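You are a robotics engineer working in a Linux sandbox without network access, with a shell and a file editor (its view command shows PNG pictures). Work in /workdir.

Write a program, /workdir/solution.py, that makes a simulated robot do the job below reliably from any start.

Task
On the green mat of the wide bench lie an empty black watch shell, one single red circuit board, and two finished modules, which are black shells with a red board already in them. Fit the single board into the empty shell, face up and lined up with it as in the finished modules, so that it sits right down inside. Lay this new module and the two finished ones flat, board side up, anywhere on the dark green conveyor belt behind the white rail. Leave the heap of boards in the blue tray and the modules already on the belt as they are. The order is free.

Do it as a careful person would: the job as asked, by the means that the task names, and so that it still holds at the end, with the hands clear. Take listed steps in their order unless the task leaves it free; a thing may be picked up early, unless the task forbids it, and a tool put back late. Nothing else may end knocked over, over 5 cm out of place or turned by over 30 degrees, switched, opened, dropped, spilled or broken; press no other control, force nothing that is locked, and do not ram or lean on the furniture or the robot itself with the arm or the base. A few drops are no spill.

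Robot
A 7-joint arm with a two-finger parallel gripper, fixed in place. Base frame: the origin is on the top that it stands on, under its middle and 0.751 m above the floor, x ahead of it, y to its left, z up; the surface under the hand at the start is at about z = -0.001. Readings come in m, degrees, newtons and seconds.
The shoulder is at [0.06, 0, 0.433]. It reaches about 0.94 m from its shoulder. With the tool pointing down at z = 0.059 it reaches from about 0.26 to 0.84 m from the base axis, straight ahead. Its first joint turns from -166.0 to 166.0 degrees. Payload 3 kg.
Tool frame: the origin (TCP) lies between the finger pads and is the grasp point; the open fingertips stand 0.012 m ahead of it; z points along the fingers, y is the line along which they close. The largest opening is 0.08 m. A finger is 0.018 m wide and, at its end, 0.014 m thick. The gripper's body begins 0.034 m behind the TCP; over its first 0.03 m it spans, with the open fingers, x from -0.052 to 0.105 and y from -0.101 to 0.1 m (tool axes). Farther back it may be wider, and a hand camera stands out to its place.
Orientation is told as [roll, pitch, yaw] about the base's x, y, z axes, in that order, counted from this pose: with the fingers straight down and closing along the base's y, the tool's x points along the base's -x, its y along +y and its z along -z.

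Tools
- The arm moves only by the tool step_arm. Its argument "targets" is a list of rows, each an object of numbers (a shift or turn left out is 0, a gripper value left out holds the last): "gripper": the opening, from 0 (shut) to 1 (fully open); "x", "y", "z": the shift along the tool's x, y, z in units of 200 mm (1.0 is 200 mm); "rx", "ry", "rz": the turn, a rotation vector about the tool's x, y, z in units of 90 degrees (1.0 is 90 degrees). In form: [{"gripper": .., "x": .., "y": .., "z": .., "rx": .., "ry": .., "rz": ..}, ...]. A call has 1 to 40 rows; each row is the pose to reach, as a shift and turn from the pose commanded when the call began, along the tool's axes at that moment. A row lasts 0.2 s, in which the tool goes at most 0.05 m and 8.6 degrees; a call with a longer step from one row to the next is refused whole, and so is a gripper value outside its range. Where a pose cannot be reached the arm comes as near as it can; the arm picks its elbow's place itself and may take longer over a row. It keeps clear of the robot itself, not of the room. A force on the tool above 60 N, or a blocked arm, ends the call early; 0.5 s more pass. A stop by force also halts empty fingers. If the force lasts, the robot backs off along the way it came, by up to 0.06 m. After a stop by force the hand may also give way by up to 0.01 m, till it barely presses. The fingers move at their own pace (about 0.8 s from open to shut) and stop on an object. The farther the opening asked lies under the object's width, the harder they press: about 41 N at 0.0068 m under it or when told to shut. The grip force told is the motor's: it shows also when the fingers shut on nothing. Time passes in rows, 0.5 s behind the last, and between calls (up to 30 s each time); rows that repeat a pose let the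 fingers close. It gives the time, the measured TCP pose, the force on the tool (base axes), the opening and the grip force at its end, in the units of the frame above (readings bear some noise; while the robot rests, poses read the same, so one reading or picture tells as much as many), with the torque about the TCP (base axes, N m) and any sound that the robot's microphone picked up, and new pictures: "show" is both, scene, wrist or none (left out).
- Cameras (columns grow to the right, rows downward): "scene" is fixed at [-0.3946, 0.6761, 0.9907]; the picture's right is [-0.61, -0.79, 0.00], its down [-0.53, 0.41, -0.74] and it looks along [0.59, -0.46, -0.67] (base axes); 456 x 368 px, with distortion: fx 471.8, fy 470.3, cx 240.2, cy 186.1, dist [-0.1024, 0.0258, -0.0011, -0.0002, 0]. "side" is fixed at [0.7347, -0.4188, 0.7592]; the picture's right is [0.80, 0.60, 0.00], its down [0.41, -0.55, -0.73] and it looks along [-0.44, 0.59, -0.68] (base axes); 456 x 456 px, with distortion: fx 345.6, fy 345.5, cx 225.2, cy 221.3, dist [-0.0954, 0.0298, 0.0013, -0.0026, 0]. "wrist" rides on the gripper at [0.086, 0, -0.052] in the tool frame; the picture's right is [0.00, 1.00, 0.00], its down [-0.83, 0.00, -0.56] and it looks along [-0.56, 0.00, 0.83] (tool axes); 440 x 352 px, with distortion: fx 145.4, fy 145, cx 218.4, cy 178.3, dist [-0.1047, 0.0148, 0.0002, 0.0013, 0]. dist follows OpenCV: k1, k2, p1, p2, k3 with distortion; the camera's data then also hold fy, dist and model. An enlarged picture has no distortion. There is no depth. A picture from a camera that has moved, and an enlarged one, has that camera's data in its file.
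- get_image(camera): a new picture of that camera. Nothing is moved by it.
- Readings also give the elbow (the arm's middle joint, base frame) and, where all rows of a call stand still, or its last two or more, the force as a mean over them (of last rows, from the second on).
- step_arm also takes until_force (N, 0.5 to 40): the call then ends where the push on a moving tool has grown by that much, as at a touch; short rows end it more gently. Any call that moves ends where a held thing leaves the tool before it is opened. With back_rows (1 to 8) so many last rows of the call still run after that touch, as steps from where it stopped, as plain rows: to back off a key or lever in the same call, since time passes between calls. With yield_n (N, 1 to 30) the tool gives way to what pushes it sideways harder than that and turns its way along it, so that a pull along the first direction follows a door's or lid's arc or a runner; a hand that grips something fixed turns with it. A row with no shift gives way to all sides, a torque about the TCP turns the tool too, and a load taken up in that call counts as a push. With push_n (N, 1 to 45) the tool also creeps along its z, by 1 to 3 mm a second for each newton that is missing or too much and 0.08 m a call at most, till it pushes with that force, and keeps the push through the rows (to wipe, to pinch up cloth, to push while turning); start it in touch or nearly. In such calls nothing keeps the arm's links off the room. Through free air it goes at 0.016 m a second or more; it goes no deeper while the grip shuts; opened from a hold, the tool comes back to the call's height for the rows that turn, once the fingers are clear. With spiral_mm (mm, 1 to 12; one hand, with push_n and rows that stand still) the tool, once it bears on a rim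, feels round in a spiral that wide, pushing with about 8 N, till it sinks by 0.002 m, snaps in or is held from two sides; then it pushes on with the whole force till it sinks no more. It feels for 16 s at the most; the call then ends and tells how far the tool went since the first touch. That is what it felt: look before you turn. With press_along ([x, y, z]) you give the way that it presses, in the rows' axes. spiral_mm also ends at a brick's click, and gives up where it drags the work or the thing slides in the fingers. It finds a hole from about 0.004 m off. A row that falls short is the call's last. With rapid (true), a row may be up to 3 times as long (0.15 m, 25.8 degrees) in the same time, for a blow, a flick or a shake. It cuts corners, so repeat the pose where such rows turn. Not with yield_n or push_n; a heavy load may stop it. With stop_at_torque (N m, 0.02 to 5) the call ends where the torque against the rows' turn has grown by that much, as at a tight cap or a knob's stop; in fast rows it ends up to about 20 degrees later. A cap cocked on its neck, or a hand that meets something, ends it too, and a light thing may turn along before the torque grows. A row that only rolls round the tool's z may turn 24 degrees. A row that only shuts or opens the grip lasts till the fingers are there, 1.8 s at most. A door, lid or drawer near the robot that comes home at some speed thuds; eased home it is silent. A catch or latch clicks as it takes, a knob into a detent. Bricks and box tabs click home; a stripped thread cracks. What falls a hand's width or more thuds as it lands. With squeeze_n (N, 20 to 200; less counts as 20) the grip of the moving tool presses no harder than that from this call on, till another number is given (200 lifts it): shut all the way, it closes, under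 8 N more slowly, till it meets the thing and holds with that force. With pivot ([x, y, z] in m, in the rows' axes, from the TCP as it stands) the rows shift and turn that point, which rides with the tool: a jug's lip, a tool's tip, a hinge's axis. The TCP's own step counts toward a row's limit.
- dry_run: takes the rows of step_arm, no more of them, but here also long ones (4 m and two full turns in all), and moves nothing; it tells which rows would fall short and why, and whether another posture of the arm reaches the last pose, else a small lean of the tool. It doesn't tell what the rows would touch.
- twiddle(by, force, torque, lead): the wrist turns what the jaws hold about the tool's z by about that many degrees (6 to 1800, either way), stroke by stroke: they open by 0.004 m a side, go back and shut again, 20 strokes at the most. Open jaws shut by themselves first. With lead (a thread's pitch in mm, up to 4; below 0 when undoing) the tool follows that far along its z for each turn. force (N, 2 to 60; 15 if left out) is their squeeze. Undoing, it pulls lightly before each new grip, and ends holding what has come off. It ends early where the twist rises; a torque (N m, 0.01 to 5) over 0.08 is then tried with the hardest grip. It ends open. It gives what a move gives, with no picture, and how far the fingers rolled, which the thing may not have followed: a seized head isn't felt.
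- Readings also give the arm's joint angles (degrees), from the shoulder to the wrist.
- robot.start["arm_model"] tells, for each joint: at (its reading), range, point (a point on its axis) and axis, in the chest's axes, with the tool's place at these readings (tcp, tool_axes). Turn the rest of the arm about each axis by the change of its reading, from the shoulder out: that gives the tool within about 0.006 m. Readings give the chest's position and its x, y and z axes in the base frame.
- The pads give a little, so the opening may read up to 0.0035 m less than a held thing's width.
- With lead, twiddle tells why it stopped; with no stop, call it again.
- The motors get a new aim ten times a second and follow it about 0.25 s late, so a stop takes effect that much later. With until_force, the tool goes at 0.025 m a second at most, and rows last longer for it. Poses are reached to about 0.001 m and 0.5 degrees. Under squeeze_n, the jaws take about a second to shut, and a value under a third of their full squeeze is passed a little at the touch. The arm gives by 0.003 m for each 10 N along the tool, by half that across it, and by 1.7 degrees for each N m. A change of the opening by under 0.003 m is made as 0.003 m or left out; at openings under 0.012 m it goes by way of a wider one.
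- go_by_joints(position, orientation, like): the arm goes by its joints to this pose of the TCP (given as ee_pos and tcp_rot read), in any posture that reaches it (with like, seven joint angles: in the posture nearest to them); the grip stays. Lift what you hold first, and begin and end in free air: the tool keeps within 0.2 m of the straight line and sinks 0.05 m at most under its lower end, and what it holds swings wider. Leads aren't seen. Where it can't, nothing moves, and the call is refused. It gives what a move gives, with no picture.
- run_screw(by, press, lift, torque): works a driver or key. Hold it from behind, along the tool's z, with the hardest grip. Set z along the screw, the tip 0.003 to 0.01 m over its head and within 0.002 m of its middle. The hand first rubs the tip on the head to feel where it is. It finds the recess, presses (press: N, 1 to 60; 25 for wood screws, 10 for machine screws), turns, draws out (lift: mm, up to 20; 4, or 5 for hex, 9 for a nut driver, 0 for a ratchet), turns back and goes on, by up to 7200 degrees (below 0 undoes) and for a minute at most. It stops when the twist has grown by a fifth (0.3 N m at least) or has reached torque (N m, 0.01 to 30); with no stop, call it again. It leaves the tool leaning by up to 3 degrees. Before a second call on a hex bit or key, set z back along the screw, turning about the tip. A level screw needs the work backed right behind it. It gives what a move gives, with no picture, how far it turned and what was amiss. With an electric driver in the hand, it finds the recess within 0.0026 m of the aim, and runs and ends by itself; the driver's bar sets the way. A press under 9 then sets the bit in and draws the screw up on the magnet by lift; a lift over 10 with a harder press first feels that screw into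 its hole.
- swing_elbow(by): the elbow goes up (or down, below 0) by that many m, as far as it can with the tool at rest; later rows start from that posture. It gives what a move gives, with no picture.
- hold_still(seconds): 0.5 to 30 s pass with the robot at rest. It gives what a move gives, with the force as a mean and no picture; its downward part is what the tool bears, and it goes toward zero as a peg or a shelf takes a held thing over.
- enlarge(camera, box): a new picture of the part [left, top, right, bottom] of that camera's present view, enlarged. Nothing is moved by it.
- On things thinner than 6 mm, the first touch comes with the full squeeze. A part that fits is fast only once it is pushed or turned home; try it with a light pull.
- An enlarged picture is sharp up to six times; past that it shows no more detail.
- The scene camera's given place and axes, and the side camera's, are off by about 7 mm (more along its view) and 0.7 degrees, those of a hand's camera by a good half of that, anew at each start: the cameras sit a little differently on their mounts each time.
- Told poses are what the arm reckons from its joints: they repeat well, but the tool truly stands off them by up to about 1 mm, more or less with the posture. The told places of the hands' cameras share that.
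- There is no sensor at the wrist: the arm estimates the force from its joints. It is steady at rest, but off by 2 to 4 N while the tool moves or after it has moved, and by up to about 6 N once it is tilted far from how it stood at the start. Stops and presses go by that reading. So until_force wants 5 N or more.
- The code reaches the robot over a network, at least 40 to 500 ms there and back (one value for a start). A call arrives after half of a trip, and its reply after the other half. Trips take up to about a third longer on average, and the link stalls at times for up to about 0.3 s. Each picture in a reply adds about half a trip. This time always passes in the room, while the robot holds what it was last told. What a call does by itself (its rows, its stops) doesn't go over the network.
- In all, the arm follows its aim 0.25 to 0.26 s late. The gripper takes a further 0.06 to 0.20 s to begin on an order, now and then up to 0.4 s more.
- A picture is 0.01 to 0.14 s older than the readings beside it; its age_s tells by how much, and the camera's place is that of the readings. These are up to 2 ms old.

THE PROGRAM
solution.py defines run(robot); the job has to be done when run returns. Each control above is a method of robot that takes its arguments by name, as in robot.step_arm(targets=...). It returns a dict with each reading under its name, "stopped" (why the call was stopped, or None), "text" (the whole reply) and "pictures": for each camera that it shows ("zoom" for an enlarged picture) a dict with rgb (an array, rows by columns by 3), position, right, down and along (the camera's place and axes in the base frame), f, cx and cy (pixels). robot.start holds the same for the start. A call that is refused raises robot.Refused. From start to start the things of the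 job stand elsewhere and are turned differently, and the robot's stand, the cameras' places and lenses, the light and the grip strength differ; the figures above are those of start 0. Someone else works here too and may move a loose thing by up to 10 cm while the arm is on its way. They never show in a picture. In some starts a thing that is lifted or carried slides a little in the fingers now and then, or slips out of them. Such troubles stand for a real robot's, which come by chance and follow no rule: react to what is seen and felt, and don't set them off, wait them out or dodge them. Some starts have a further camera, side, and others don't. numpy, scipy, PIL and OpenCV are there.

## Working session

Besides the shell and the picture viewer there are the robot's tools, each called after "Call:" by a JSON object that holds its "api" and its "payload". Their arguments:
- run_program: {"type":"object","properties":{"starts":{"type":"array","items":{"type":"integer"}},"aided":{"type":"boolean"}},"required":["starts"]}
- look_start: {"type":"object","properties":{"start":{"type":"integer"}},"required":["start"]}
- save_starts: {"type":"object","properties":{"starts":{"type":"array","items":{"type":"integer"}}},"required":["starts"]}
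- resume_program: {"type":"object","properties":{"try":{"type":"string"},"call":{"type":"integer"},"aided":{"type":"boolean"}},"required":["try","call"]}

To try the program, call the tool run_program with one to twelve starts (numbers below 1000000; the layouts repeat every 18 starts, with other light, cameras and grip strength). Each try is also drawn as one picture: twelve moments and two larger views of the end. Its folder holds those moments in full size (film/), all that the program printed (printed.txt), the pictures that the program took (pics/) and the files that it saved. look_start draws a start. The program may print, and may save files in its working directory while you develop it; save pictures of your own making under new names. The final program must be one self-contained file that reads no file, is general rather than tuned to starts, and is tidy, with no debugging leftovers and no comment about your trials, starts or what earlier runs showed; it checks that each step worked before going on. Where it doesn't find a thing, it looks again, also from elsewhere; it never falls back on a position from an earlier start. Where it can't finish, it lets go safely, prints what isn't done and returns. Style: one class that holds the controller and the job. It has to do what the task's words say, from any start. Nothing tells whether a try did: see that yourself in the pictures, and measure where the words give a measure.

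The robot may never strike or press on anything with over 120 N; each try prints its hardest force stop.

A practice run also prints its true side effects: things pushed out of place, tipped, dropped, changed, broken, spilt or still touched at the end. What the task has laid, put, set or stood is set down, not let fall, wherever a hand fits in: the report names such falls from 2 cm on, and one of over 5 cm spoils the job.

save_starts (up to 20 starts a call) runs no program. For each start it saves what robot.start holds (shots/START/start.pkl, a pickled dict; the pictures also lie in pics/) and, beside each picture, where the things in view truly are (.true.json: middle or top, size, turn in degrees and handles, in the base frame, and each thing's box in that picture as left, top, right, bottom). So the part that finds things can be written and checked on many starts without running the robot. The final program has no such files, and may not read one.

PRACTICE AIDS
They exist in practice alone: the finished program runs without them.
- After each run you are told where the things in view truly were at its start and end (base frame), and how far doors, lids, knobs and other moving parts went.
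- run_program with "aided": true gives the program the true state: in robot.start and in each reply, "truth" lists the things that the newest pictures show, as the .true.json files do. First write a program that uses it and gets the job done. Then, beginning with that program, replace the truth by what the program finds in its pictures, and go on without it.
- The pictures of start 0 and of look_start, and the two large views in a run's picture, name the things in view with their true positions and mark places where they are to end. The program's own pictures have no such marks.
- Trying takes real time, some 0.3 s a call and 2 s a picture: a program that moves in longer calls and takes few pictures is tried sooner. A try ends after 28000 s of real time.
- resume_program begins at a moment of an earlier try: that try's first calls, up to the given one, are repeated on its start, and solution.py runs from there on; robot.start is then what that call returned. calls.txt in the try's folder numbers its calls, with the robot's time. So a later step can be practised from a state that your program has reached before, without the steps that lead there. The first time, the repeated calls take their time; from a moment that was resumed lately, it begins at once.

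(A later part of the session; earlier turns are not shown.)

```bash
cd /workdir && cat src/c_job.py
```

```text
# ---------------------------------------------------------------- the job

TOOL_DOWN = np.diag([-1.0, 1.0, -1.0])      # the tool's axes at zero yaw, pitch and roll
TIPS = 0.0127                               # the fingertips stand this far below the TCP
HAND = np.array([(0, 0.07, 0.035), (0, -0.07, 0.035), (-0.075, 0, 0.04), (0.01, 0, 0.045)])
CLEAR_ROWS = 205                            # rows of the wrist picture above the fingers
RIM, SEAT, LOOSE = 0.009, -0.0044, 0.0018   # rim over mat, seated board over rim, loose over mat
HOME = 0.0067                               # fingertips on a seated board are lower than this
LIFT = 0.026                                # fingertips over the mat while the hand crosses it
OVERHEAD = 0.40                             # TCP height that clears all that stands on the mat
SHELF = 0.37                                # the underside of the shelf over the belt
RISE_DEPTH, TURN_DEPTH, LAY_DEPTH = -0.19, -0.11, 0.048   # distances behind the rail's middle
FOLDED, REACH = 0.31, 0.755                 # the arm's easy range round the first joint's axis
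BATTERY = np.array([0.0325, 0.0014, 0, 7.3, 0, 0])        # in the board's frame
SHELL_GRIP = np.array([0.0095, 0, 0, 0, 0, 0])            # clear of the motor
LEAN_SHIFT = np.array([0.14, 0, 0.12]) * MM               # of a grip, per degree of lean
MODULES = 3


class WatchJob:
    """Drives the arm, keeps what is known of the bench, and does the job.

    A step that finds something amiss raises RuntimeError; the job then looks at the mat afresh.
    """

    def __init__(self, robot):
        self.robot = robot
        self.model = robot.start['arm_model']
        self.chest = np.array(robot.start['chest position'])
        self.shoulder = self.chest + self.model['point'][0]
        self.mount, self.scale, self.calibrated = np.zeros(6), 1.0, False
        self.gains = {}                     # each camera's white balance
        self.mat = 0.0                      # height, set by touch
        self.rail = None                    # yaw and distance
        self.middle = None                  # of the work
        self.room = None                    # map of the distance from tall things
        self.gap = None                     # map of the distance from things on the belt
        self.held = None                    # the held board's pose in the hand
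        self.source = None                  # where the hand took it
        self.parts = []                     # as last seen from overhead
        self.shell = None                   # the empty shell's last pose
        self.snapped = False                # the board was heard to snap in
        self.fitted = False                 # the loose board is pressed home
        self.laid = 0
        self.tool = np.zeros(6)             # the measured pose; its yaw counts on past half a turn
        self.read(robot.start)
        self.first_tool = self.tool

    # ------------------------------------------------------------ moving

    def read(self, reply):
        """Take in a reply's readings and sounds, and notice a lost part."""
        roll, pitch, yaw = reply['tcp_rot']
        self.tool = np.r_[reply['ee_pos'], self.tool[3] + wrap(yaw - self.tool[3]), pitch, roll]
        self.joints = np.array(reply['joint angles'], float)
        self.opening = reply['opening']
        self.snapped |= 'snap' in str(reply.get('heard'))
        if 'pop' in str(reply.get('heard')):
            self.snapped = self.fitted = False
        if self.held is not None and (self.opening < 0.008 or reply['finger_force'] < 3
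                                      or 'left the tool' in str(reply['stopped'])):
            self.held = None
            raise RuntimeError('a part slipped out of the fingers')
        return reply

    def rows(self, poses):
        """Poses as rows for step_arm."""
        axes, rows = turn(*self.tool[3:]) @ TOOL_DOWN, []
        for pose in poses:
            shift = (pose[:3] - self.tool[:3]) @ axes
            spin = Rotation.from_matrix(axes.T @ turn(*pose[3:]) @ TOOL_DOWN)
            values = np.r_[shift / 0.2, spin.as_rotvec(degrees=True) / 90]
            rows.append(dict(zip(('x', 'y', 'z', 'rx', 'ry', 'rz'), map(float, values))))
        return rows

    def step(self, poses, **options):
        """Pass through poses; tells whether the arm got through without a stop."""
        return not self.read(self.robot.step_arm(targets=self.rows(poses), **options))['stopped']

    def line(self, goal, **options):
        """Go straight to a pose, easing in and out."""
        way = goal - self.tool
        pace = 0.04 if self.held is None else 0.015
        count = int(max(np.linalg.norm(way[:3]) / pace, np.linalg.norm(way[3:]) / 7.5)) + 1
        shares = np.cumsum(np.r_[0.5, np.ones(count - 1), 0.5]) / count
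        poses = self.tool + np.outer(shares, way)
        for k in range(0, len(poses), 20):
            if not self.step(poses[k:k + 20], **options):
                raise RuntimeError('a move was stopped')

    def nearby(self, pose):
        """The pose, with its yaw counted from the tool's."""
        return np.r_[pose[:3], self.tool[3] + wrap(pose[3] - self.tool[3]), pose[4:]]

    def settle(self, goal, tolerance=0.0008):
        """Go to a pose close by, and correct for the joints' friction."""
        goal = self.nearby(goal)
        for gain in (1.0, 0.7, 0.7, 0.7):
            error = goal - self.tool
            near = max(apart(goal, self.tool), abs(error[2]) - 0.0003) < tolerance
            if near and np.abs(error[3:]).max() < 0.6:
                return
            self.line(self.tool + gain * error)
        if apart(goal, self.tool) > tolerance + 0.003:
            raise RuntimeError('a pose is out of reach')

    def cruise(self):
        """The TCP's height for crossing the mat."""
        return self.mat + TIPS + LIFT

    def rise(self):
        self.settle(at_height(self.tool, self.cruise()), 0.002)

    def feel_down(self, z):
        """Sink towards a height; tells whether the hand was stopped twice at the same place."""
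        stop = np.inf
        for _ in range(6):
            count = int(np.clip((self.tool[2] - z) / 0.002 + 2, 2, 40))
            heights = np.linspace(self.tool[2], z, count)[1:]
            if self.step([at_height(self.tool, h) for h in heights], until_force=6):
                return False
            if stop - self.tool[2] < 0.0006:
                break
            stop = self.tool[2]
        return True

    def jaws(self, width):
        rows = [{'gripper': min(width / 0.08, 1.0)}] * 2
        self.read(self.robot.step_arm(targets=rows, squeeze_n=25))

    def bearing(self, point):
        x, y = point[:2] - self.shoulder[:2]
        return np.degrees(np.arctan2(y, x))

    def on_bench(self, along, depth):
        """The point so far along the rail and behind it."""
        return turn(self.rail[0])[:2, :2] @ [along, self.rail[1] + depth]

    def along(self, points):
        return points[..., :2] @ turn(self.rail[0])[:2, 0]

    def depth(self, points):
        return points[..., :2] @ turn(self.rail[0])[:2, 1] - self.rail[1]

    def grid(self):
        return level_grid(0, TICKS, TICKS, self.mat)

    def open_spot(self, near, depth=TURN_DEPTH, avoid=()):
        """The nearest place where the hand and wrist have room to turn, clear of some parts."""
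        grid = self.grid()
        radius = apart(grid, self.shoulder)
        lack = np.max([0.18 - self.room, self.depth(grid) - depth, 0.36 - radius, radius - 0.68,
                       *(3 * (0.08 - apart(grid, part.pose)) for part in avoid)], axis=0)
        cost = apart(grid, near) + 5 * np.maximum(lack, 0)
        return grid.reshape(-1, 3)[cost.argmin(), :2]

    def leeway(self, pose):
        """How far the hand at a pose stays from tall things and from the ends of its reach."""
        centres = pose[:2] + HAND[:, :2] @ turn(pose[3])[:2, :2].T
        radius = apart(pose, self.shoulder)
        return min((look_up(self.room, centres) - HAND[:, 2]).min(),
                   3 * (REACH + 0.01 - radius), radius - 0.2, 0.03)

    def unwound(self, goal):
        """The pose, with its yaw counted so that the wrist can turn to it."""
        centre = self.bearing(goal) + 45
        if abs(self.nearby(goal)[3] - centre) < 185:
            return self.nearby(goal)
        return np.r_[goal[:3], centre + wrap(goal[3] - centre), goal[4:]]

    def in_reach(self, pose):
        """Whether the arm can bring the fingertips down to the mat at a pose."""
        goal = at_height(self.unwound(pose), self.mat + TIPS)
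        via = level(self.open_spot(goal), self.cruise(), goal[3])
        path = np.vstack([np.linspace(self.tool, via, 33)[1:], np.linspace(via, goal, 9)[1:]])
        return 'would fall short' not in self.robot.dry_run(targets=self.rows(path))

    def easiest(self, poses, favourite=None):
        """Of poses that serve alike, one in reach, with much leeway and little twist or lean."""
        def cost(pose):
            twist = abs(wrap(pose[3] - self.bearing(pose) - 30))
            return 2e-5 * twist + 0.002 * pose[4] - self.leeway(pose) - 0.012 * (pose is favourite)

        poses = sorted(poses, key=cost)
        return next((p for p in poses if self.leeway(p) > -0.02 and self.in_reach(p)), poses[0])

    def take_posture(self, pose, joints):
        self.read(self.robot.go_by_joints(position=pose[:3].tolist(), like=joints.tolist(),
                                          orientation=wrap(pose[:2:-1]).tolist()))

    def pose_elbow(self, goal):
        """Swing the elbow so that the wrist and forearm will clear the furniture at the goal."""
        def posture(pose, roll):
            return solve_joints(self.model, self.joints, pose[:3] - self.chest,
                                turn(*pose[3:]) @ TOOL_DOWN, roll)

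        def clearance(roll):
            joints = posture(goal, roll)
            if joints is None:
                return -1.0
            centres, radii = forearm_balls(self.model, joints)
            centres = centres + self.chest
            before, below = -0.01 - self.depth(centres), self.mat + SHELF - centres[:, 2]
            shelf = np.where(np.minimum(before, below) > 0, np.hypot(before, below),
                             np.maximum(before, below))
            return min((shelf - radii).min(), (look_up(self.room, centres) - radii)[:2].min(), 0.04)

        now = self.joints[4]
        if clearance(now) > 0.035:
            return
        roll = max(range(-60, 61, 15), key=lambda r: clearance(r) - 1e-4 * abs(r))
        here = self.tool
        for share in np.linspace(0, 1, round(abs(roll - now) / 25) + 1)[1:]:
            joints = posture(here, now + share * (roll - now))
            if joints is not None:
                self.take_posture(here, joints)

    def travel(self, goal):
        """Cross the mat at the height of travel; large turns are made where there is room."""
        goal = self.unwound(goal)
        far = apart(goal, self.tool) > 0.07 or abs(goal[3] - self.tool[3]) > 25
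        if far or self.tool[2] < goal[2] - 0.005:
            self.rise()
        if far:
            self.creep(level(self.open_spot(self.tool), self.cruise(), self.tool[3]))
            self.creep(level(self.open_spot(goal), self.cruise(), goal[3]))
            self.pose_elbow(goal)
        self.creep(goal)

    def creep(self, goal):
        """Go straight to a pose; slowly and by feel if the way is tight."""
        if np.abs((goal - self.tool) / [MM, MM, MM, 0.5, 0.5, 0.5]).max() > 3:
            tight = min(map(self.leeway, np.linspace(self.tool, goal, 12))) < 0.01
            self.line(goal, **({'until_force': 12} if tight else {}))

    # ------------------------------------------------------------ looking

    def balance_colours(self):
        """Learn the colour casts of plain and enlarged wrist pictures from the white hand."""
        rgb = self.robot.start['pictures']['wrist']['rgb']
        height, width = rgb.shape[:2]
        body = [int(0.45 * width), int(0.9 * height), int(0.55 * width), height]
        enlarged = self.robot.enlarge(camera='wrist', box=body)['pictures']['zoom']['rgb']
        self.gains = {'wrist': white_balance(rgb), 'zoom': white_balance(enlarged)}

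    def view(self, camera, picture):
        view = remount(picture, self.mount if camera in ('wrist', 'zoom') else np.zeros(6))
        view['scenery'] = picture['rgb'].astype(np.float32) * self.gains.get(camera, 1)
        if camera == 'wrist':
            view['scenery'][CLEAR_ROWS:] = np.nan
        view['channels'] = channels(view['scenery'])
        return view

    def look(self, camera='wrist'):
        return self.view(camera, self.robot.get_image(camera=camera)['pictures'][camera])

    def zoom(self, centre, radius):
        """An enlarged wrist view of a level disc."""
        first = remount(self.robot.start['pictures']['wrist'], self.mount)
        ring = centre[:3] + radius * np.array([turn(a)[:, 0] for a in range(0, 360, 30)])
        in_hand = (ring - self.tool[:3]) @ turn(*self.tool[3:])
        pixels = project(first, self.first_tool[:3] + in_hand @ turn(*self.first_tool[3:]).T)
        size = np.array(first['rgb'].shape[1::-1])
        low, high = np.clip([pixels.min(axis=0), pixels.max(axis=0)], 0, size)
        half = size * max(((high - low) / size).max(), 1 / 6) / 2
        middle = np.clip((low + high) / 2, half, size - half)
        frame = [int(x) for x in np.r_[middle - half, middle + half]]
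        return self.view('zoom', self.robot.enlarge(camera='wrist', box=frame)['pictures']['zoom'])

    def identify(self, view, spot, radius):
        """The loose board, empty shell or module that a view shows within radius of a spot."""
        centre = np.r_[spot[:2], self.mat + RIM * self.scale]
        as_shell, shell = search(view, EMPTY_SHELL, centre, radius, self.scale)
        if as_shell > 0.42 and not shows_red(view, shell):
            return SimpleNamespace(kind='shell', pose=shell, view=view)
        as_board, board = search(view, BOARD, centre - [0, 0, 0.006], radius, self.scale)
        if as_board < 0.22 or not shows_red(view, board):
            return None
        framed = search(view, SHELL, board[:3] - [0, 0, SEAT], 0.003, self.scale, [board[3]])[0]
        return SimpleNamespace(kind='module' if framed > 0.52 else 'board', pose=board, view=view)

    def measure(self, spot):
        """Identify the part at a spot close under the camera and fit its pose, or give None."""
        radius = 0.018 if self.calibrated else 0.026
        picture = self.zoom(np.r_[spot[:2], self.mat + RIM], radius + 0.025)
        best, found = 0.5, None
        for shift in [0] if self.calibrated else np.arange(-0.02, 0.021, 0.005):
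            view = remount(picture, self.mount + [0, 0, shift, 0, 0, 0])
            part = self.identify(view, spot, radius)
            if part is not None:
                model, tilt = (SHELL, 0.5) if part.kind == 'shell' else (BOARD, 4)
< truncated lines 294-491 >
...003:
            raise RuntimeError('the part has moved')
        self.feel_down(self.mat + TIPS - 0.014)
        ground = self.tool[2] - TIPS
        if ground < self.mat - (0.002 if self.depth(grip) < -0.05 else 0.01):
            self.calibrated = False
            raise RuntimeError('the ground beside the part is lower than expected')
        if ground > grip[2] + 0.003:
            raise RuntimeError('something is in the way beside the part')
        self.settle(at_height(grip, max(ground + 0.0007, grip[2] - 0.001) + TIPS), 0.0005)
        self.jaws(0.0)
        if abs(self.opening - width) > 0.004:
            raise RuntimeError('the fingers missed the part')
        self.held, self.source = relative(self.tool, part.pose), self.tool
        return by_battery

    def take(self, part):
        """Lift a part. A shell's low, bevelled wall holds poorly, so a module whose battery is
        hard to reach is first drawn out into the open, close over the mat."""
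        if not self.grip(part):
            crowded = any(apart(other.pose, self.tool) < 0.18 for other in self.others())
            self.line(at_height(self.tool, self.cruise() if crowded else self.tool[2] + 0.005))
            self.creep(np.r_[self.open_spot(self.tool, avoid=self.others()), self.tool[2:]])
            part.pose = compose(self.tool, self.held)
            self.set_down()
            part.pose = self.visit(part).pose
            self.grip(part)
        self.rise()
        view = self.zoom(compose(self.tool, self.held), 0.036)
        board = self.check_hold(view)
        if part.kind == 'module' and not self.in_shell(view, board, 0.4):
            self.snapped = self.fitted = False
            raise RuntimeError('a board has come up without its shell')

    def others(self):
        """The parts that were seen from overhead, without the one last picked up."""
        return [part for part in self.parts if apart(part.pose, self.source) > 0.04]

    def board_at(self, pose, view=None):
        """The exact pose of a board that ought to be about at a pose, or None."""
        view = view or self.zoom(pose, 0.036)
        rough = search(view, BOARD, pose[:3], 0.012, self.scale, pose[3] + np.arange(-28, 29, 4))[1]
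        fits = [fit(view, BOARD, guess, self.scale, [0.004, 0.004, 0.004, 6, 8, 4])
                for guess in (pose, np.r_[rough[:4], pose[4:]])]
        found, agree, _ = max(fits, key=lambda result: result[1])
        return found if agree > 0.45 else None

    def check_hold(self, view=None, must_see=True):
        """See how the part sits between the fingers now; gives its board's pose."""
        pose = self.board_at(compose(self.tool, self.held), view)
        if pose is not None:
            self.held = relative(self.tool, pose)
        elif must_see:
            raise RuntimeError('the part is not in the hand as it should be')
        return pose

    def carrying(self, pose):
        """The tool's pose that brings the held board to a pose."""
        tool = compose(pose, relative(self.held, np.zeros(6)))
        if np.abs(tool[4:]).max() > 14:
            raise RuntimeError('the part hangs askew in the fingers')
        return tool

    def set_down(self):
        """Lower what is held till it stands, let go and rise."""
        if not self.feel_down(self.mat + TIPS - 0.014):
            raise RuntimeError('nothing was felt under the part')
        self.release()

    def release(self):
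        """Open the fingers and rise; shut ones, which may stand inside a shell, rise first."""
        self.held = None
        if self.opening < 0.003:
            self.rise()
        self.jaws(self.opening + 0.01)
        self.rise()

    def let_go(self):
        """After trouble: put a part that is still held back where it was, and free the hand."""
        if self.held is not None:
            self.attempt(self.travel, at_height(self.source, self.cruise()))
        if self.held is not None:
            self.attempt(self.feel_down, self.mat + TIPS - 0.014)
        if self.tool[2] < self.mat + 0.1:
            self.attempt(self.release)

    # ------------------------------------------------------------ the steps

    def find_shell(self):
        """With the board in the hand, go beside the empty shell and measure it."""
        for k in range(4):
            above = level(self.shell, self.mat + LIFT, self.shell[3])
            poses = [self.carrying(compose(above, np.array([x, y, 0, 0, 0, 0])))
                     for x, y in ((0.045, 0), (0.01, 0.045), (0.01, -0.052))]
            poses.sort(key=lambda p: max(self.depth(p), 0) - self.leeway(p))
            self.travel(poses[k % 2])
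            self.check_hold()
            part = self.measure(self.shell)
            if part is not None and part.kind == 'shell':
                self.shell = level(part.pose, part.pose[2], part.pose[3])
                return
            self.look_around()
        raise RuntimeError('the empty shell cannot be measured')

    def look_around(self):
        """Search the mat round the shell's last place, turning the hand over it."""
        for twist in (None, 0, 90, 180, -90):
            if twist is not None:
                pose = level(self.shell, self.cruise(), self.bearing(self.shell) + twist)
                if self.leeway(pose) < 0:
                    continue
                self.travel(pose)
            centre = np.r_[self.shell[:2], self.mat + RIM * self.scale]
            score, pose = search(self.look(), FLOOR, centre, 0.13, self.scale, range(0, 360, 6))
            part = self.identify(self.zoom(pose, 0.04), pose, 0.015) if score > 0.4 else None
            if part is not None and part.kind == 'shell':
                self.shell = part.pose
                return
        raise RuntimeError('the empty shell is not where it was')

    def shell_under(self, view, board, guess, least=0.6):
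        """The pose of the shell that a board partly hides, or None."""
        corners = np.c_[BOARD_OUTLINE * MM * self.scale, np.zeros(len(BOARD_OUTLINE))]
        hidden = project(view, board[:3] + corners @ turn(*board[3:]).T).astype(np.float32)
        yaws = guess[3] + np.arange(-12, 13, 3)
        rough = search(view, SHELL, guess[:3], 0.006, self.scale, yaws)[1]
        slack = [0.003, 0.003, 0.0005, 5, 0.3, 0.3]
        fits = [fit(view, SHELL, start, self.scale, slack, hidden) for start in (guess, rough)]
        pose, agree, _ = max(fits, key=lambda result: result[1])
        return pose if agree > least else None

    def line_up(self):
        """Bring the held board just over the shell's opening, by what the camera shows of both."""
        for height in (0.008, 0.003, 0.003, 0.003, 0.003):
            target = level(self.shell, self.shell[2] + height, self.shell[3])
            self.settle(self.carrying(target), height / 8)
            view = self.zoom(self.shell, 0.034)
            board = self.check_hold(view)
            shell = self.shell_under(view, board, self.shell)
            if shell is None:
                return False
            self.shell = level(shell, self.shell[2], shell[3])
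            off = relative(self.shell, board)
            if height < 0.005 and np.abs(off[:2]).max() < 0.0005 and abs(off[3]) < 1:
                break
        return True

    def insert(self):
        """Lower the held board into the shell, and let go of it there."""
        for _ in range(3):
            self.find_shell()
            self.travel(self.carrying(level(self.shell, self.mat + LIFT, self.shell[3])))
            for _ in range(3):
                if not self.line_up():
                    break
                self.feel_down(self.tool[2] - 0.012)
                if self.snapped or self.check_hold()[2] < self.shell[2] - 0.0012:
                    self.release()
                    return
                self.line(self.tool + [0, 0, 0.007, 0, 0, 0])
        raise RuntimeError('the board does not go into the shell')

    def press(self, module):
        """Push a module's board home with the shut fingertips, no harder than it takes."""
        self.jaws(0.0)
        pose = self.easiest([self.viewpoint(module.pose, module.pose[3] + a, 0) for a in (90, -90)])
        self.travel(self.viewpoint(module.pose, pose[3], 0.02))
        board = self.board_at(module.pose)
        if board is None or apart(board, module.pose) > 0.003:
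            raise RuntimeError('the new module has moved')
        self.settle(pose, 0.002)
        self.settle(level(pose, board[2] + TIPS + 0.007, pose[3]), 0.0005)
        if not self.feel_down(board[2] + TIPS - 0.005):
            raise RuntimeError('the board was not felt')
        touch = self.tool
        for force, deeper in ((22, 0), (33, 0), (45, 0), (0, 0.0015), (0, 0.0015)):
            aim = np.r_[touch[:2] if force else self.tool[:2], self.tool[2] - deeper, touch[3:]]
            moved = self.step([aim] * 8, **({'push_n': force} if force else {}))
            self.fitted = self.snapped or self.tool[2] - TIPS - self.mat < HOME * self.scale
            if not moved or self.snapped or (self.fitted and touch[2] - self.tool[2] > 0.0012):
                break
        self.step([at_height(self.tool, self.tool[2] + 0.002 * k) for k in range(1, 12)])
        self.rise()
        if not self.fitted:
            raise RuntimeError('the board does not go right down in the shell')

    def complete(self, part):
        """Make a finished module of a part, as far as it is not one yet."""
        shells = [other.pose for other in self.parts if other.kind == 'shell']
        at_shell = self.shell is not None and apart(self.shell, part.pose) < 0.03
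        if part.kind == 'board' and (shells or not self.fitted):
            if not shells and self.shell is None:
                raise RuntimeError('the empty shell is not to be seen')
            self.shell, self.fitted, at_shell = (shells + [self.shell])[0], False, True
            self.take(part)
            self.snapped = False
            self.insert()
            self.parts = [other for other in self.parts if other.kind != 'shell']
            part = self.visit(SimpleNamespace(kind='module', pose=self.shell))
        if part.kind == 'shell':
            self.shell = part.pose
        if part.kind == 'shell' or (part.kind == 'board' and not self.fitted):
            raise RuntimeError('the board is not in its shell')
        proud = part.pose[2] - self.mat > (RIM + SEAT) * self.scale + 0.0008
        if self.shell is not None and not self.fitted and (at_shell or proud):
            self.press(part)
            part = self.visit(part)
            if part.kind != 'module':
                self.fitted = False
                raise RuntimeError('the pressed board is not lined up with its shell')
        return part

    def outline(self, pose):
        """Points round a module's shell, motor and battery."""
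        return pose[:3] + MODULE_ENDS * self.scale @ turn(pose[3]).T

    def belt_place(self):
        """A free place for the held module's board on the belt, a little behind the rail."""
        places = []
        for twist in (0, 90, 180, 270):
            depth = LAY_DEPTH - (MODULE_ENDS @ turn(twist)[1]).min()
            places += [level(self.on_bench(along, depth), self.mat + LIFT, self.rail[0] + twist)
                       for along in self.along(self.middle) + np.arange(-0.3, 0.3, 0.01)]
        gap = np.min([self.gap, *(apart(self.grid(), p.pose) - 0.04 for p in self.others())], 0)

        def merit(place):
            tool = self.unwound(self.carrying(place))
            wound = max(abs(tool[3] - self.bearing(tool) - 45) - 110, 0)
            return (3 * min(look_up(gap, self.outline(place)).min(), 0.025) + self.leeway(tool)
                    - 0.03 * apart(place, self.middle) - 0.1 * self.depth(tool)
                    - 2e-5 * abs(tool[3] - self.tool[3]) - 5e-4 * wound)

        return max(places, key=merit)

    def on_belt(self, module):
        """Whether a module lies flat behind the rail, with its battery and motor."""
        depths = self.depth(self.outline(module.pose))
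        return depths.min() > 0.03 and np.abs(module.pose[4:]).max() < 8

    def deliver(self, module):
        """Lay a module on the belt, unless it lies there already."""
        if not self.on_belt(module):
            self.take(SimpleNamespace(kind='module', pose=module.pose))
            place = self.belt_place()
            self.travel(self.carrying(place))
            self.check_hold(must_see=False)
            self.settle(self.carrying(level(place, self.mat + 0.018, place[3])), 0.002)
            self.set_down()
            module = self.measure(place)
            if module is None or module.kind == 'shell' or not self.on_belt(module):
                raise RuntimeError('the module is not seen lying flat on the belt')
        for centre, radius in ((module.pose, 0.028), (compose(module.pose, BATTERY), 0.014)):
            self.gap = np.clip(apart(self.grid(), centre) - radius, 0, self.gap)
        self.laid += 1

    def work(self, postponed):
        """Look at the mat and do all that can be done; the first so many parts come last."""
        self.parts, laid = self.survey(), self.laid
        if not self.parts:
            return
        self.come_down()
        if not self.calibrated:
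            self.feel_mat()
            parts = sorted(self.parts, key=lambda p: apart(p.pose, self.open_spot(p.pose))
                           + 0.03 * (p.kind != 'board'))
            self.calibrate(parts[postponed % len(parts)])
        parts = sorted((part for part in self.parts if part.kind != 'shell'),
                       key=lambda p: (p.kind != 'board', -self.depth(p.pose)))
        for part in np.roll(parts, -postponed):
            self.deliver(self.complete(self.visit(part)))
        if self.laid == laid:
            raise RuntimeError('a part is missing')

    def attempt(self, step, *arguments):
        """Do a step; tells whether it went through."""
        try:
            step(*arguments)
        except (RuntimeError, self.robot.Refused) as trouble:
            print(f'Trouble: {trouble}.')
            return False
        return True

    def run(self):
        troubles = []                       # how many modules had been laid at each
        ready = self.attempt(self.balance_colours) and self.attempt(self.find_bench)
        while ready and troubles.count(self.laid) < 8:
            if not self.attempt(self.work, troubles.count(self.laid) // 2):
                troubles.append(self.laid)
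                self.let_go()
            elif not self.parts:
                break
        if not self.fitted:
            print('Not done: the loose board was not seen to sit right down in the shell.')
        if self.laid < MODULES or self.parts:
            print(f'Not done: {self.laid} of {MODULES} modules are laid on the belt, and '
                  f'{len(self.parts)} parts were last seen off it.')


def run(robot):
    WatchJob(robot).run()
```

```bash
cd /workdir && sed -n 290,495p src/c_job.py
```

```text
            view = remount(picture, self.mount + [0, 0, shift, 0, 0, 0])
            part = self.identify(view, spot, radius)
            if part is not None:
                model, tilt = (SHELL, 0.5) if part.kind == 'shell' else (BOARD, 4)
                part.pose, agree, part.edges = fit(part.view, model, part.pose, self.scale,
                                                   [0.004, 0.004, 0.004, 6, tilt, tilt])
                if agree > best:
                    best, found = agree, part
        if found is not None and found.kind != 'shell':
            found.kind = 'module' if self.in_shell(found.view, found.pose) else 'board'
        return found

    def in_shell(self, view, board, least=0.6):
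        """Whether a board lies inside a shell, lined up with it."""
        guess = compose(board, np.array([0, 0, -0.9 * SEAT, 0, 0, 0]))
        shell = self.shell_under(view, board, guess, least)
        return (shell is not None and apart(shell, board) < 0.0018
                and abs(wrap(shell[3] - board[3])) < 4)

    def viewpoint(self, pose, yaw, beyond=0.033):
        """A pose of the hand that has a part between the camera and the fingers."""
        return level(pose[:2] + beyond * turn(yaw)[:2, 0], self.cruise(), yaw)

    def visit(self, part):
        """Go to a part and measure it, from other sides too if need be."""
        if self.opening < 0.022:
            self.jaws(0.034)
        first = self.viewpoint(part.pose, self.best_grip(part)[3])
        others = [self.viewpoint(part.pose, first[3] + a, 0.05) for a in (24, -24)]
        for pose in [first] + [p for p in others if self.leeway(p) > 0]:
            self.travel(pose)
            seen = self.measure(part.pose)
            if seen is not None:
                return seen
        raise RuntimeError(f'the {part.kind} is not where it was')

    def calibrate(self, part):
        """Find how the wrist camera sits, and the parts' scale, from views round one part."""
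        part = self.visit(part)
        sightings, yaw = [part], self.tool[3]
        way = np.sign(self.bearing(self.tool) + 45 - yaw)
        for angle, beyond in ((0, 0.075), (55, 0.045), (110, 0.033), (-55, 0.045), (-110, 0.033)):
            pose = self.viewpoint(part.pose, yaw + way * angle, beyond)
            if len(sightings) < 4 and self.leeway(pose) > 0:
                self.travel(pose)
                seen = self.measure(part.pose)
                if seen is not None:
                    sightings.append(seen)
        if len(sightings) < 3:
            raise RuntimeError('too few views to calibrate the camera')
        height = {'board': LOOSE, 'shell': RIM, 'module': RIM + SEAT}[part.kind]
        guess = np.r_[np.zeros(6), 1.0, 0.0, level(part.pose, self.mat + height, part.pose[3])]
        slack = np.r_[0.004, 0.004, 0.007, [0.006] * 3, 0.02, SWELL, 0.01, 0.01, 0.0003, 5, 2, 2]

        def errors(x):
            mount, (scale, swell), pose = np.split(guess + slack * x, [6, 8])
            return np.concatenate([misfit(remount(s.view, mount), s.edges, pose, scale, swell)
                                   for s in sightings])

        x = least_squares(lambda x: np.r_[errors(x), x], np.zeros(len(guess))).x
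        if errors(x).std() > 0.4:
            raise RuntimeError(f'the views of the {part.kind} do not agree')
        self.mount, (self.scale, _), _ = np.split(guess + slack * x, [6, 8])
        self.calibrated = True

    def find_bench(self):
        """Find the rail, and bring the hand out from beside the shelf and up."""
        views = [self.view(*item) for item in self.robot.start['pictures'].items()]
        for twist in (-40, 80, 0):
            *self.rail, length = find_rail(views, self.mat, np.arange(-180, 180, 1.5),
                                           np.arange(0.2, 1.2, 0.006))
            if length > 0.2:
                break
            self.line(self.tool + [0, 0, 0, twist, 0, 0], until_force=10)
            views += [self.look(), self.look('scene')]
        else:
            raise RuntimeError('the rail is not to be seen')
        scene = self.robot.start['pictures']['scene']
        eye, sight = np.array(scene['position']), np.array(scene['along'])
        self.middle = (eye - sight * eye[2] / sight[2])[:2]
        if self.depth(self.tool) > RISE_DEPTH:
            self.line(np.r_[self.on_bench(self.along(self.tool), RISE_DEPTH), self.tool[2:]])
        self.line(at_height(self.tool, OVERHEAD))

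    def chart(self, views):
        """From overhead views, refine the rail and map tall things and what is on the belt."""
        yaw, distance = self.rail
        self.rail = find_rail(views, self.mat, yaw + np.arange(-4, 4.1, 0.4),
                              distance + np.arange(-0.12, 0.12, 0.003))[:2]
        grid = self.grid()
        depth, votes = self.depth(grid), 0
        for view in views:
            covered, seen = covered_ground(view, grid, depth)
            votes = votes + 2 * covered - seen
        blocked = votes >= 0
        # What stands upright at the rail hides a strip right across the belt.
        upright = bulk((blocked & (depth > RAIL_BAND)) | (depth > 0.14), 0.008, 0.1)
        self.room = distance_from((bulk(blocked, 0.034, 0.014) | upright) & (depth < 0.09))
        self.gap = distance_from(bulk(blocked & (depth > RAIL_BAND) & (depth < 0.115), 0.008, 0))

    def scan(self, view, parts):
        """Add to parts what an overhead view shows lying loose on the mat or by the rail."""
        grid = self.grid()
        depth = self.depth(grid)
        field = ((self.room > np.where(depth < -0.05, 0.012, 0.06)) & (self.gap > 0.015)
                 & (depth < 0.12) & (apart(grid, self.shoulder) < REACH + 0.05))
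        covered = covered_ground(view, grid, depth)[0] & field
        for _ in range(10):
            for part in parts:
                covered &= apart(grid, part.pose) > 0.03
            width = distance_from(~covered)
            if width.max() < 0.012 or self.all_found(parts):
                return
            merit = width - 0.03 * apart(grid, self.middle) - (width < 0.012)
            spot = grid.reshape(-1, 3)[merit.argmax()]
            part = self.identify(self.zoom(spot, 0.055), spot, 0.03)
            new = part and all(apart(part.pose, other.pose) > 0.022 for other in parts)
            if new and look_up(field, part.pose):
                parts.append(part)
            else:
                covered &= apart(grid, spot) > 0.03

    def all_found(self, parts):
        kinds = [part.kind for part in parts]
        return (kinds.count('board') == kinds.count('shell') and self.laid < MODULES
                and self.laid + kinds.count('module') + kinds.count('board') >= MODULES)

    def overhead(self, shift, twist):
        """A wrist view from high over the middle of the work."""
        if self.tool[2] < OVERHEAD - 0.05:
            self.travel(level(self.open_spot(self.middle, RISE_DEPTH), self.tool[2], self.tool[3]))
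            self.line(level(self.tool, OVERHEAD, self.bearing(self.tool)))
        spot = self.on_bench(self.along(self.middle) + shift, RISE_DEPTH - 0.02)
        self.line(level(spot, OVERHEAD, self.bearing(spot) + twist))
        return self.look()

    def survey(self):
        """Find the parts that are not yet on the belt."""
        parts = []
        if self.room is None:
            view = self.overhead(0, 0)
            self.chart([view])
            self.scan(view, parts)
            if parts:
                self.middle = np.mean([part.pose[:2] for part in parts], axis=0)
            views = [self.overhead(0, twist) for twist in (-90, 100, 0)]
            self.chart(views)
            parts = [p for p in parts if look_up(self.room, p.pose) > 0 and self.depth(p.pose) < 0]
            for view in views:
                self.scan(view, parts)
        for shift, twist in ((0, 0), (0, -80), (0, 90), (0.15, 40), (-0.15, -40)):
            if self.all_found(parts):
                break
            self.scan(self.overhead(shift, twist), parts)
            if self.laid >= MODULES:
                break
        return parts

    def come_down(self):
        """From overhead to the height of travel, starting with the elbow upright."""
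        spot = self.open_spot(self.middle, RISE_DEPTH)
        above = level(spot, OVERHEAD, self.bearing(spot))
        self.line(above)
        self.take_posture(above, np.r_[above[3], self.joints[1:] * [1, 0, 1, 0, 1, 0]])
        self.line(level(spot, self.cruise() + 0.01, self.tool[3]))

    def feel_mat(self):
        """Find the mat's height by touching it between the parts."""
        self.jaws(0.0)
        self.creep(level(self.open_spot(self.middle, avoid=self.parts), *self.tool[2:4]))
        if not self.feel_down(self.mat + TIPS - 0.03):
            raise RuntimeError('the mat was not felt')
        self.mat = self.tool[2] - TIPS
        self.rise()

    # ------------------------------------------------------------ handling

    def best_grip(self, part):
        """Where the fingertips take a part: by its battery, or else across its shell."""
        def place(offset):
            underside = -0.0005 if part.kind == 'board' else -RIM - SEAT
            return compose(part.pose, level(offset * self.scale, underside, offset[3]))

        battery, shell = place(BATTERY), place(SHELL_GRIP)
        if part.kind == 'board':
            return battery
        grips = [np.r_[shell[:3] + turn(yaw) @ LEAN_SHIFT * lean, yaw, lean, 0]
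                 for yaw in (shell[3], shell[3] + 180) for lean in (0, 12, 20)]
        if apart(battery, self.shoulder) > min(apart(shell, self.shoulder), FOLDED):
            grips.append(battery)
        return self.easiest(grips, battery)

    def grip(self, part):
        """Shut the fingers on the part under the camera; tells whether they hold its battery."""
        grip = self.best_grip(part)
        by_battery = apart(grip, part.pose) > 0.02
        width = (0.016 if by_battery else 0.033) * self.scale
        self.jaws(width + 0.014)
        self.travel(at_height(grip, self.cruise()))
        self.settle(at_height(grip, grip[2] + TIPS + 0.014))
        again = self.board_at(part.pose)
        if again is None or apart(again, part.pose) > 0.003:
            raise RuntimeError('the part has moved')
        self.feel_down(self.mat + TIPS - 0.014)
        ground = self.tool[2] - TIPS
        if ground < self.mat - (0.002 if self.depth(grip) < -0.05 else 0.01):
```

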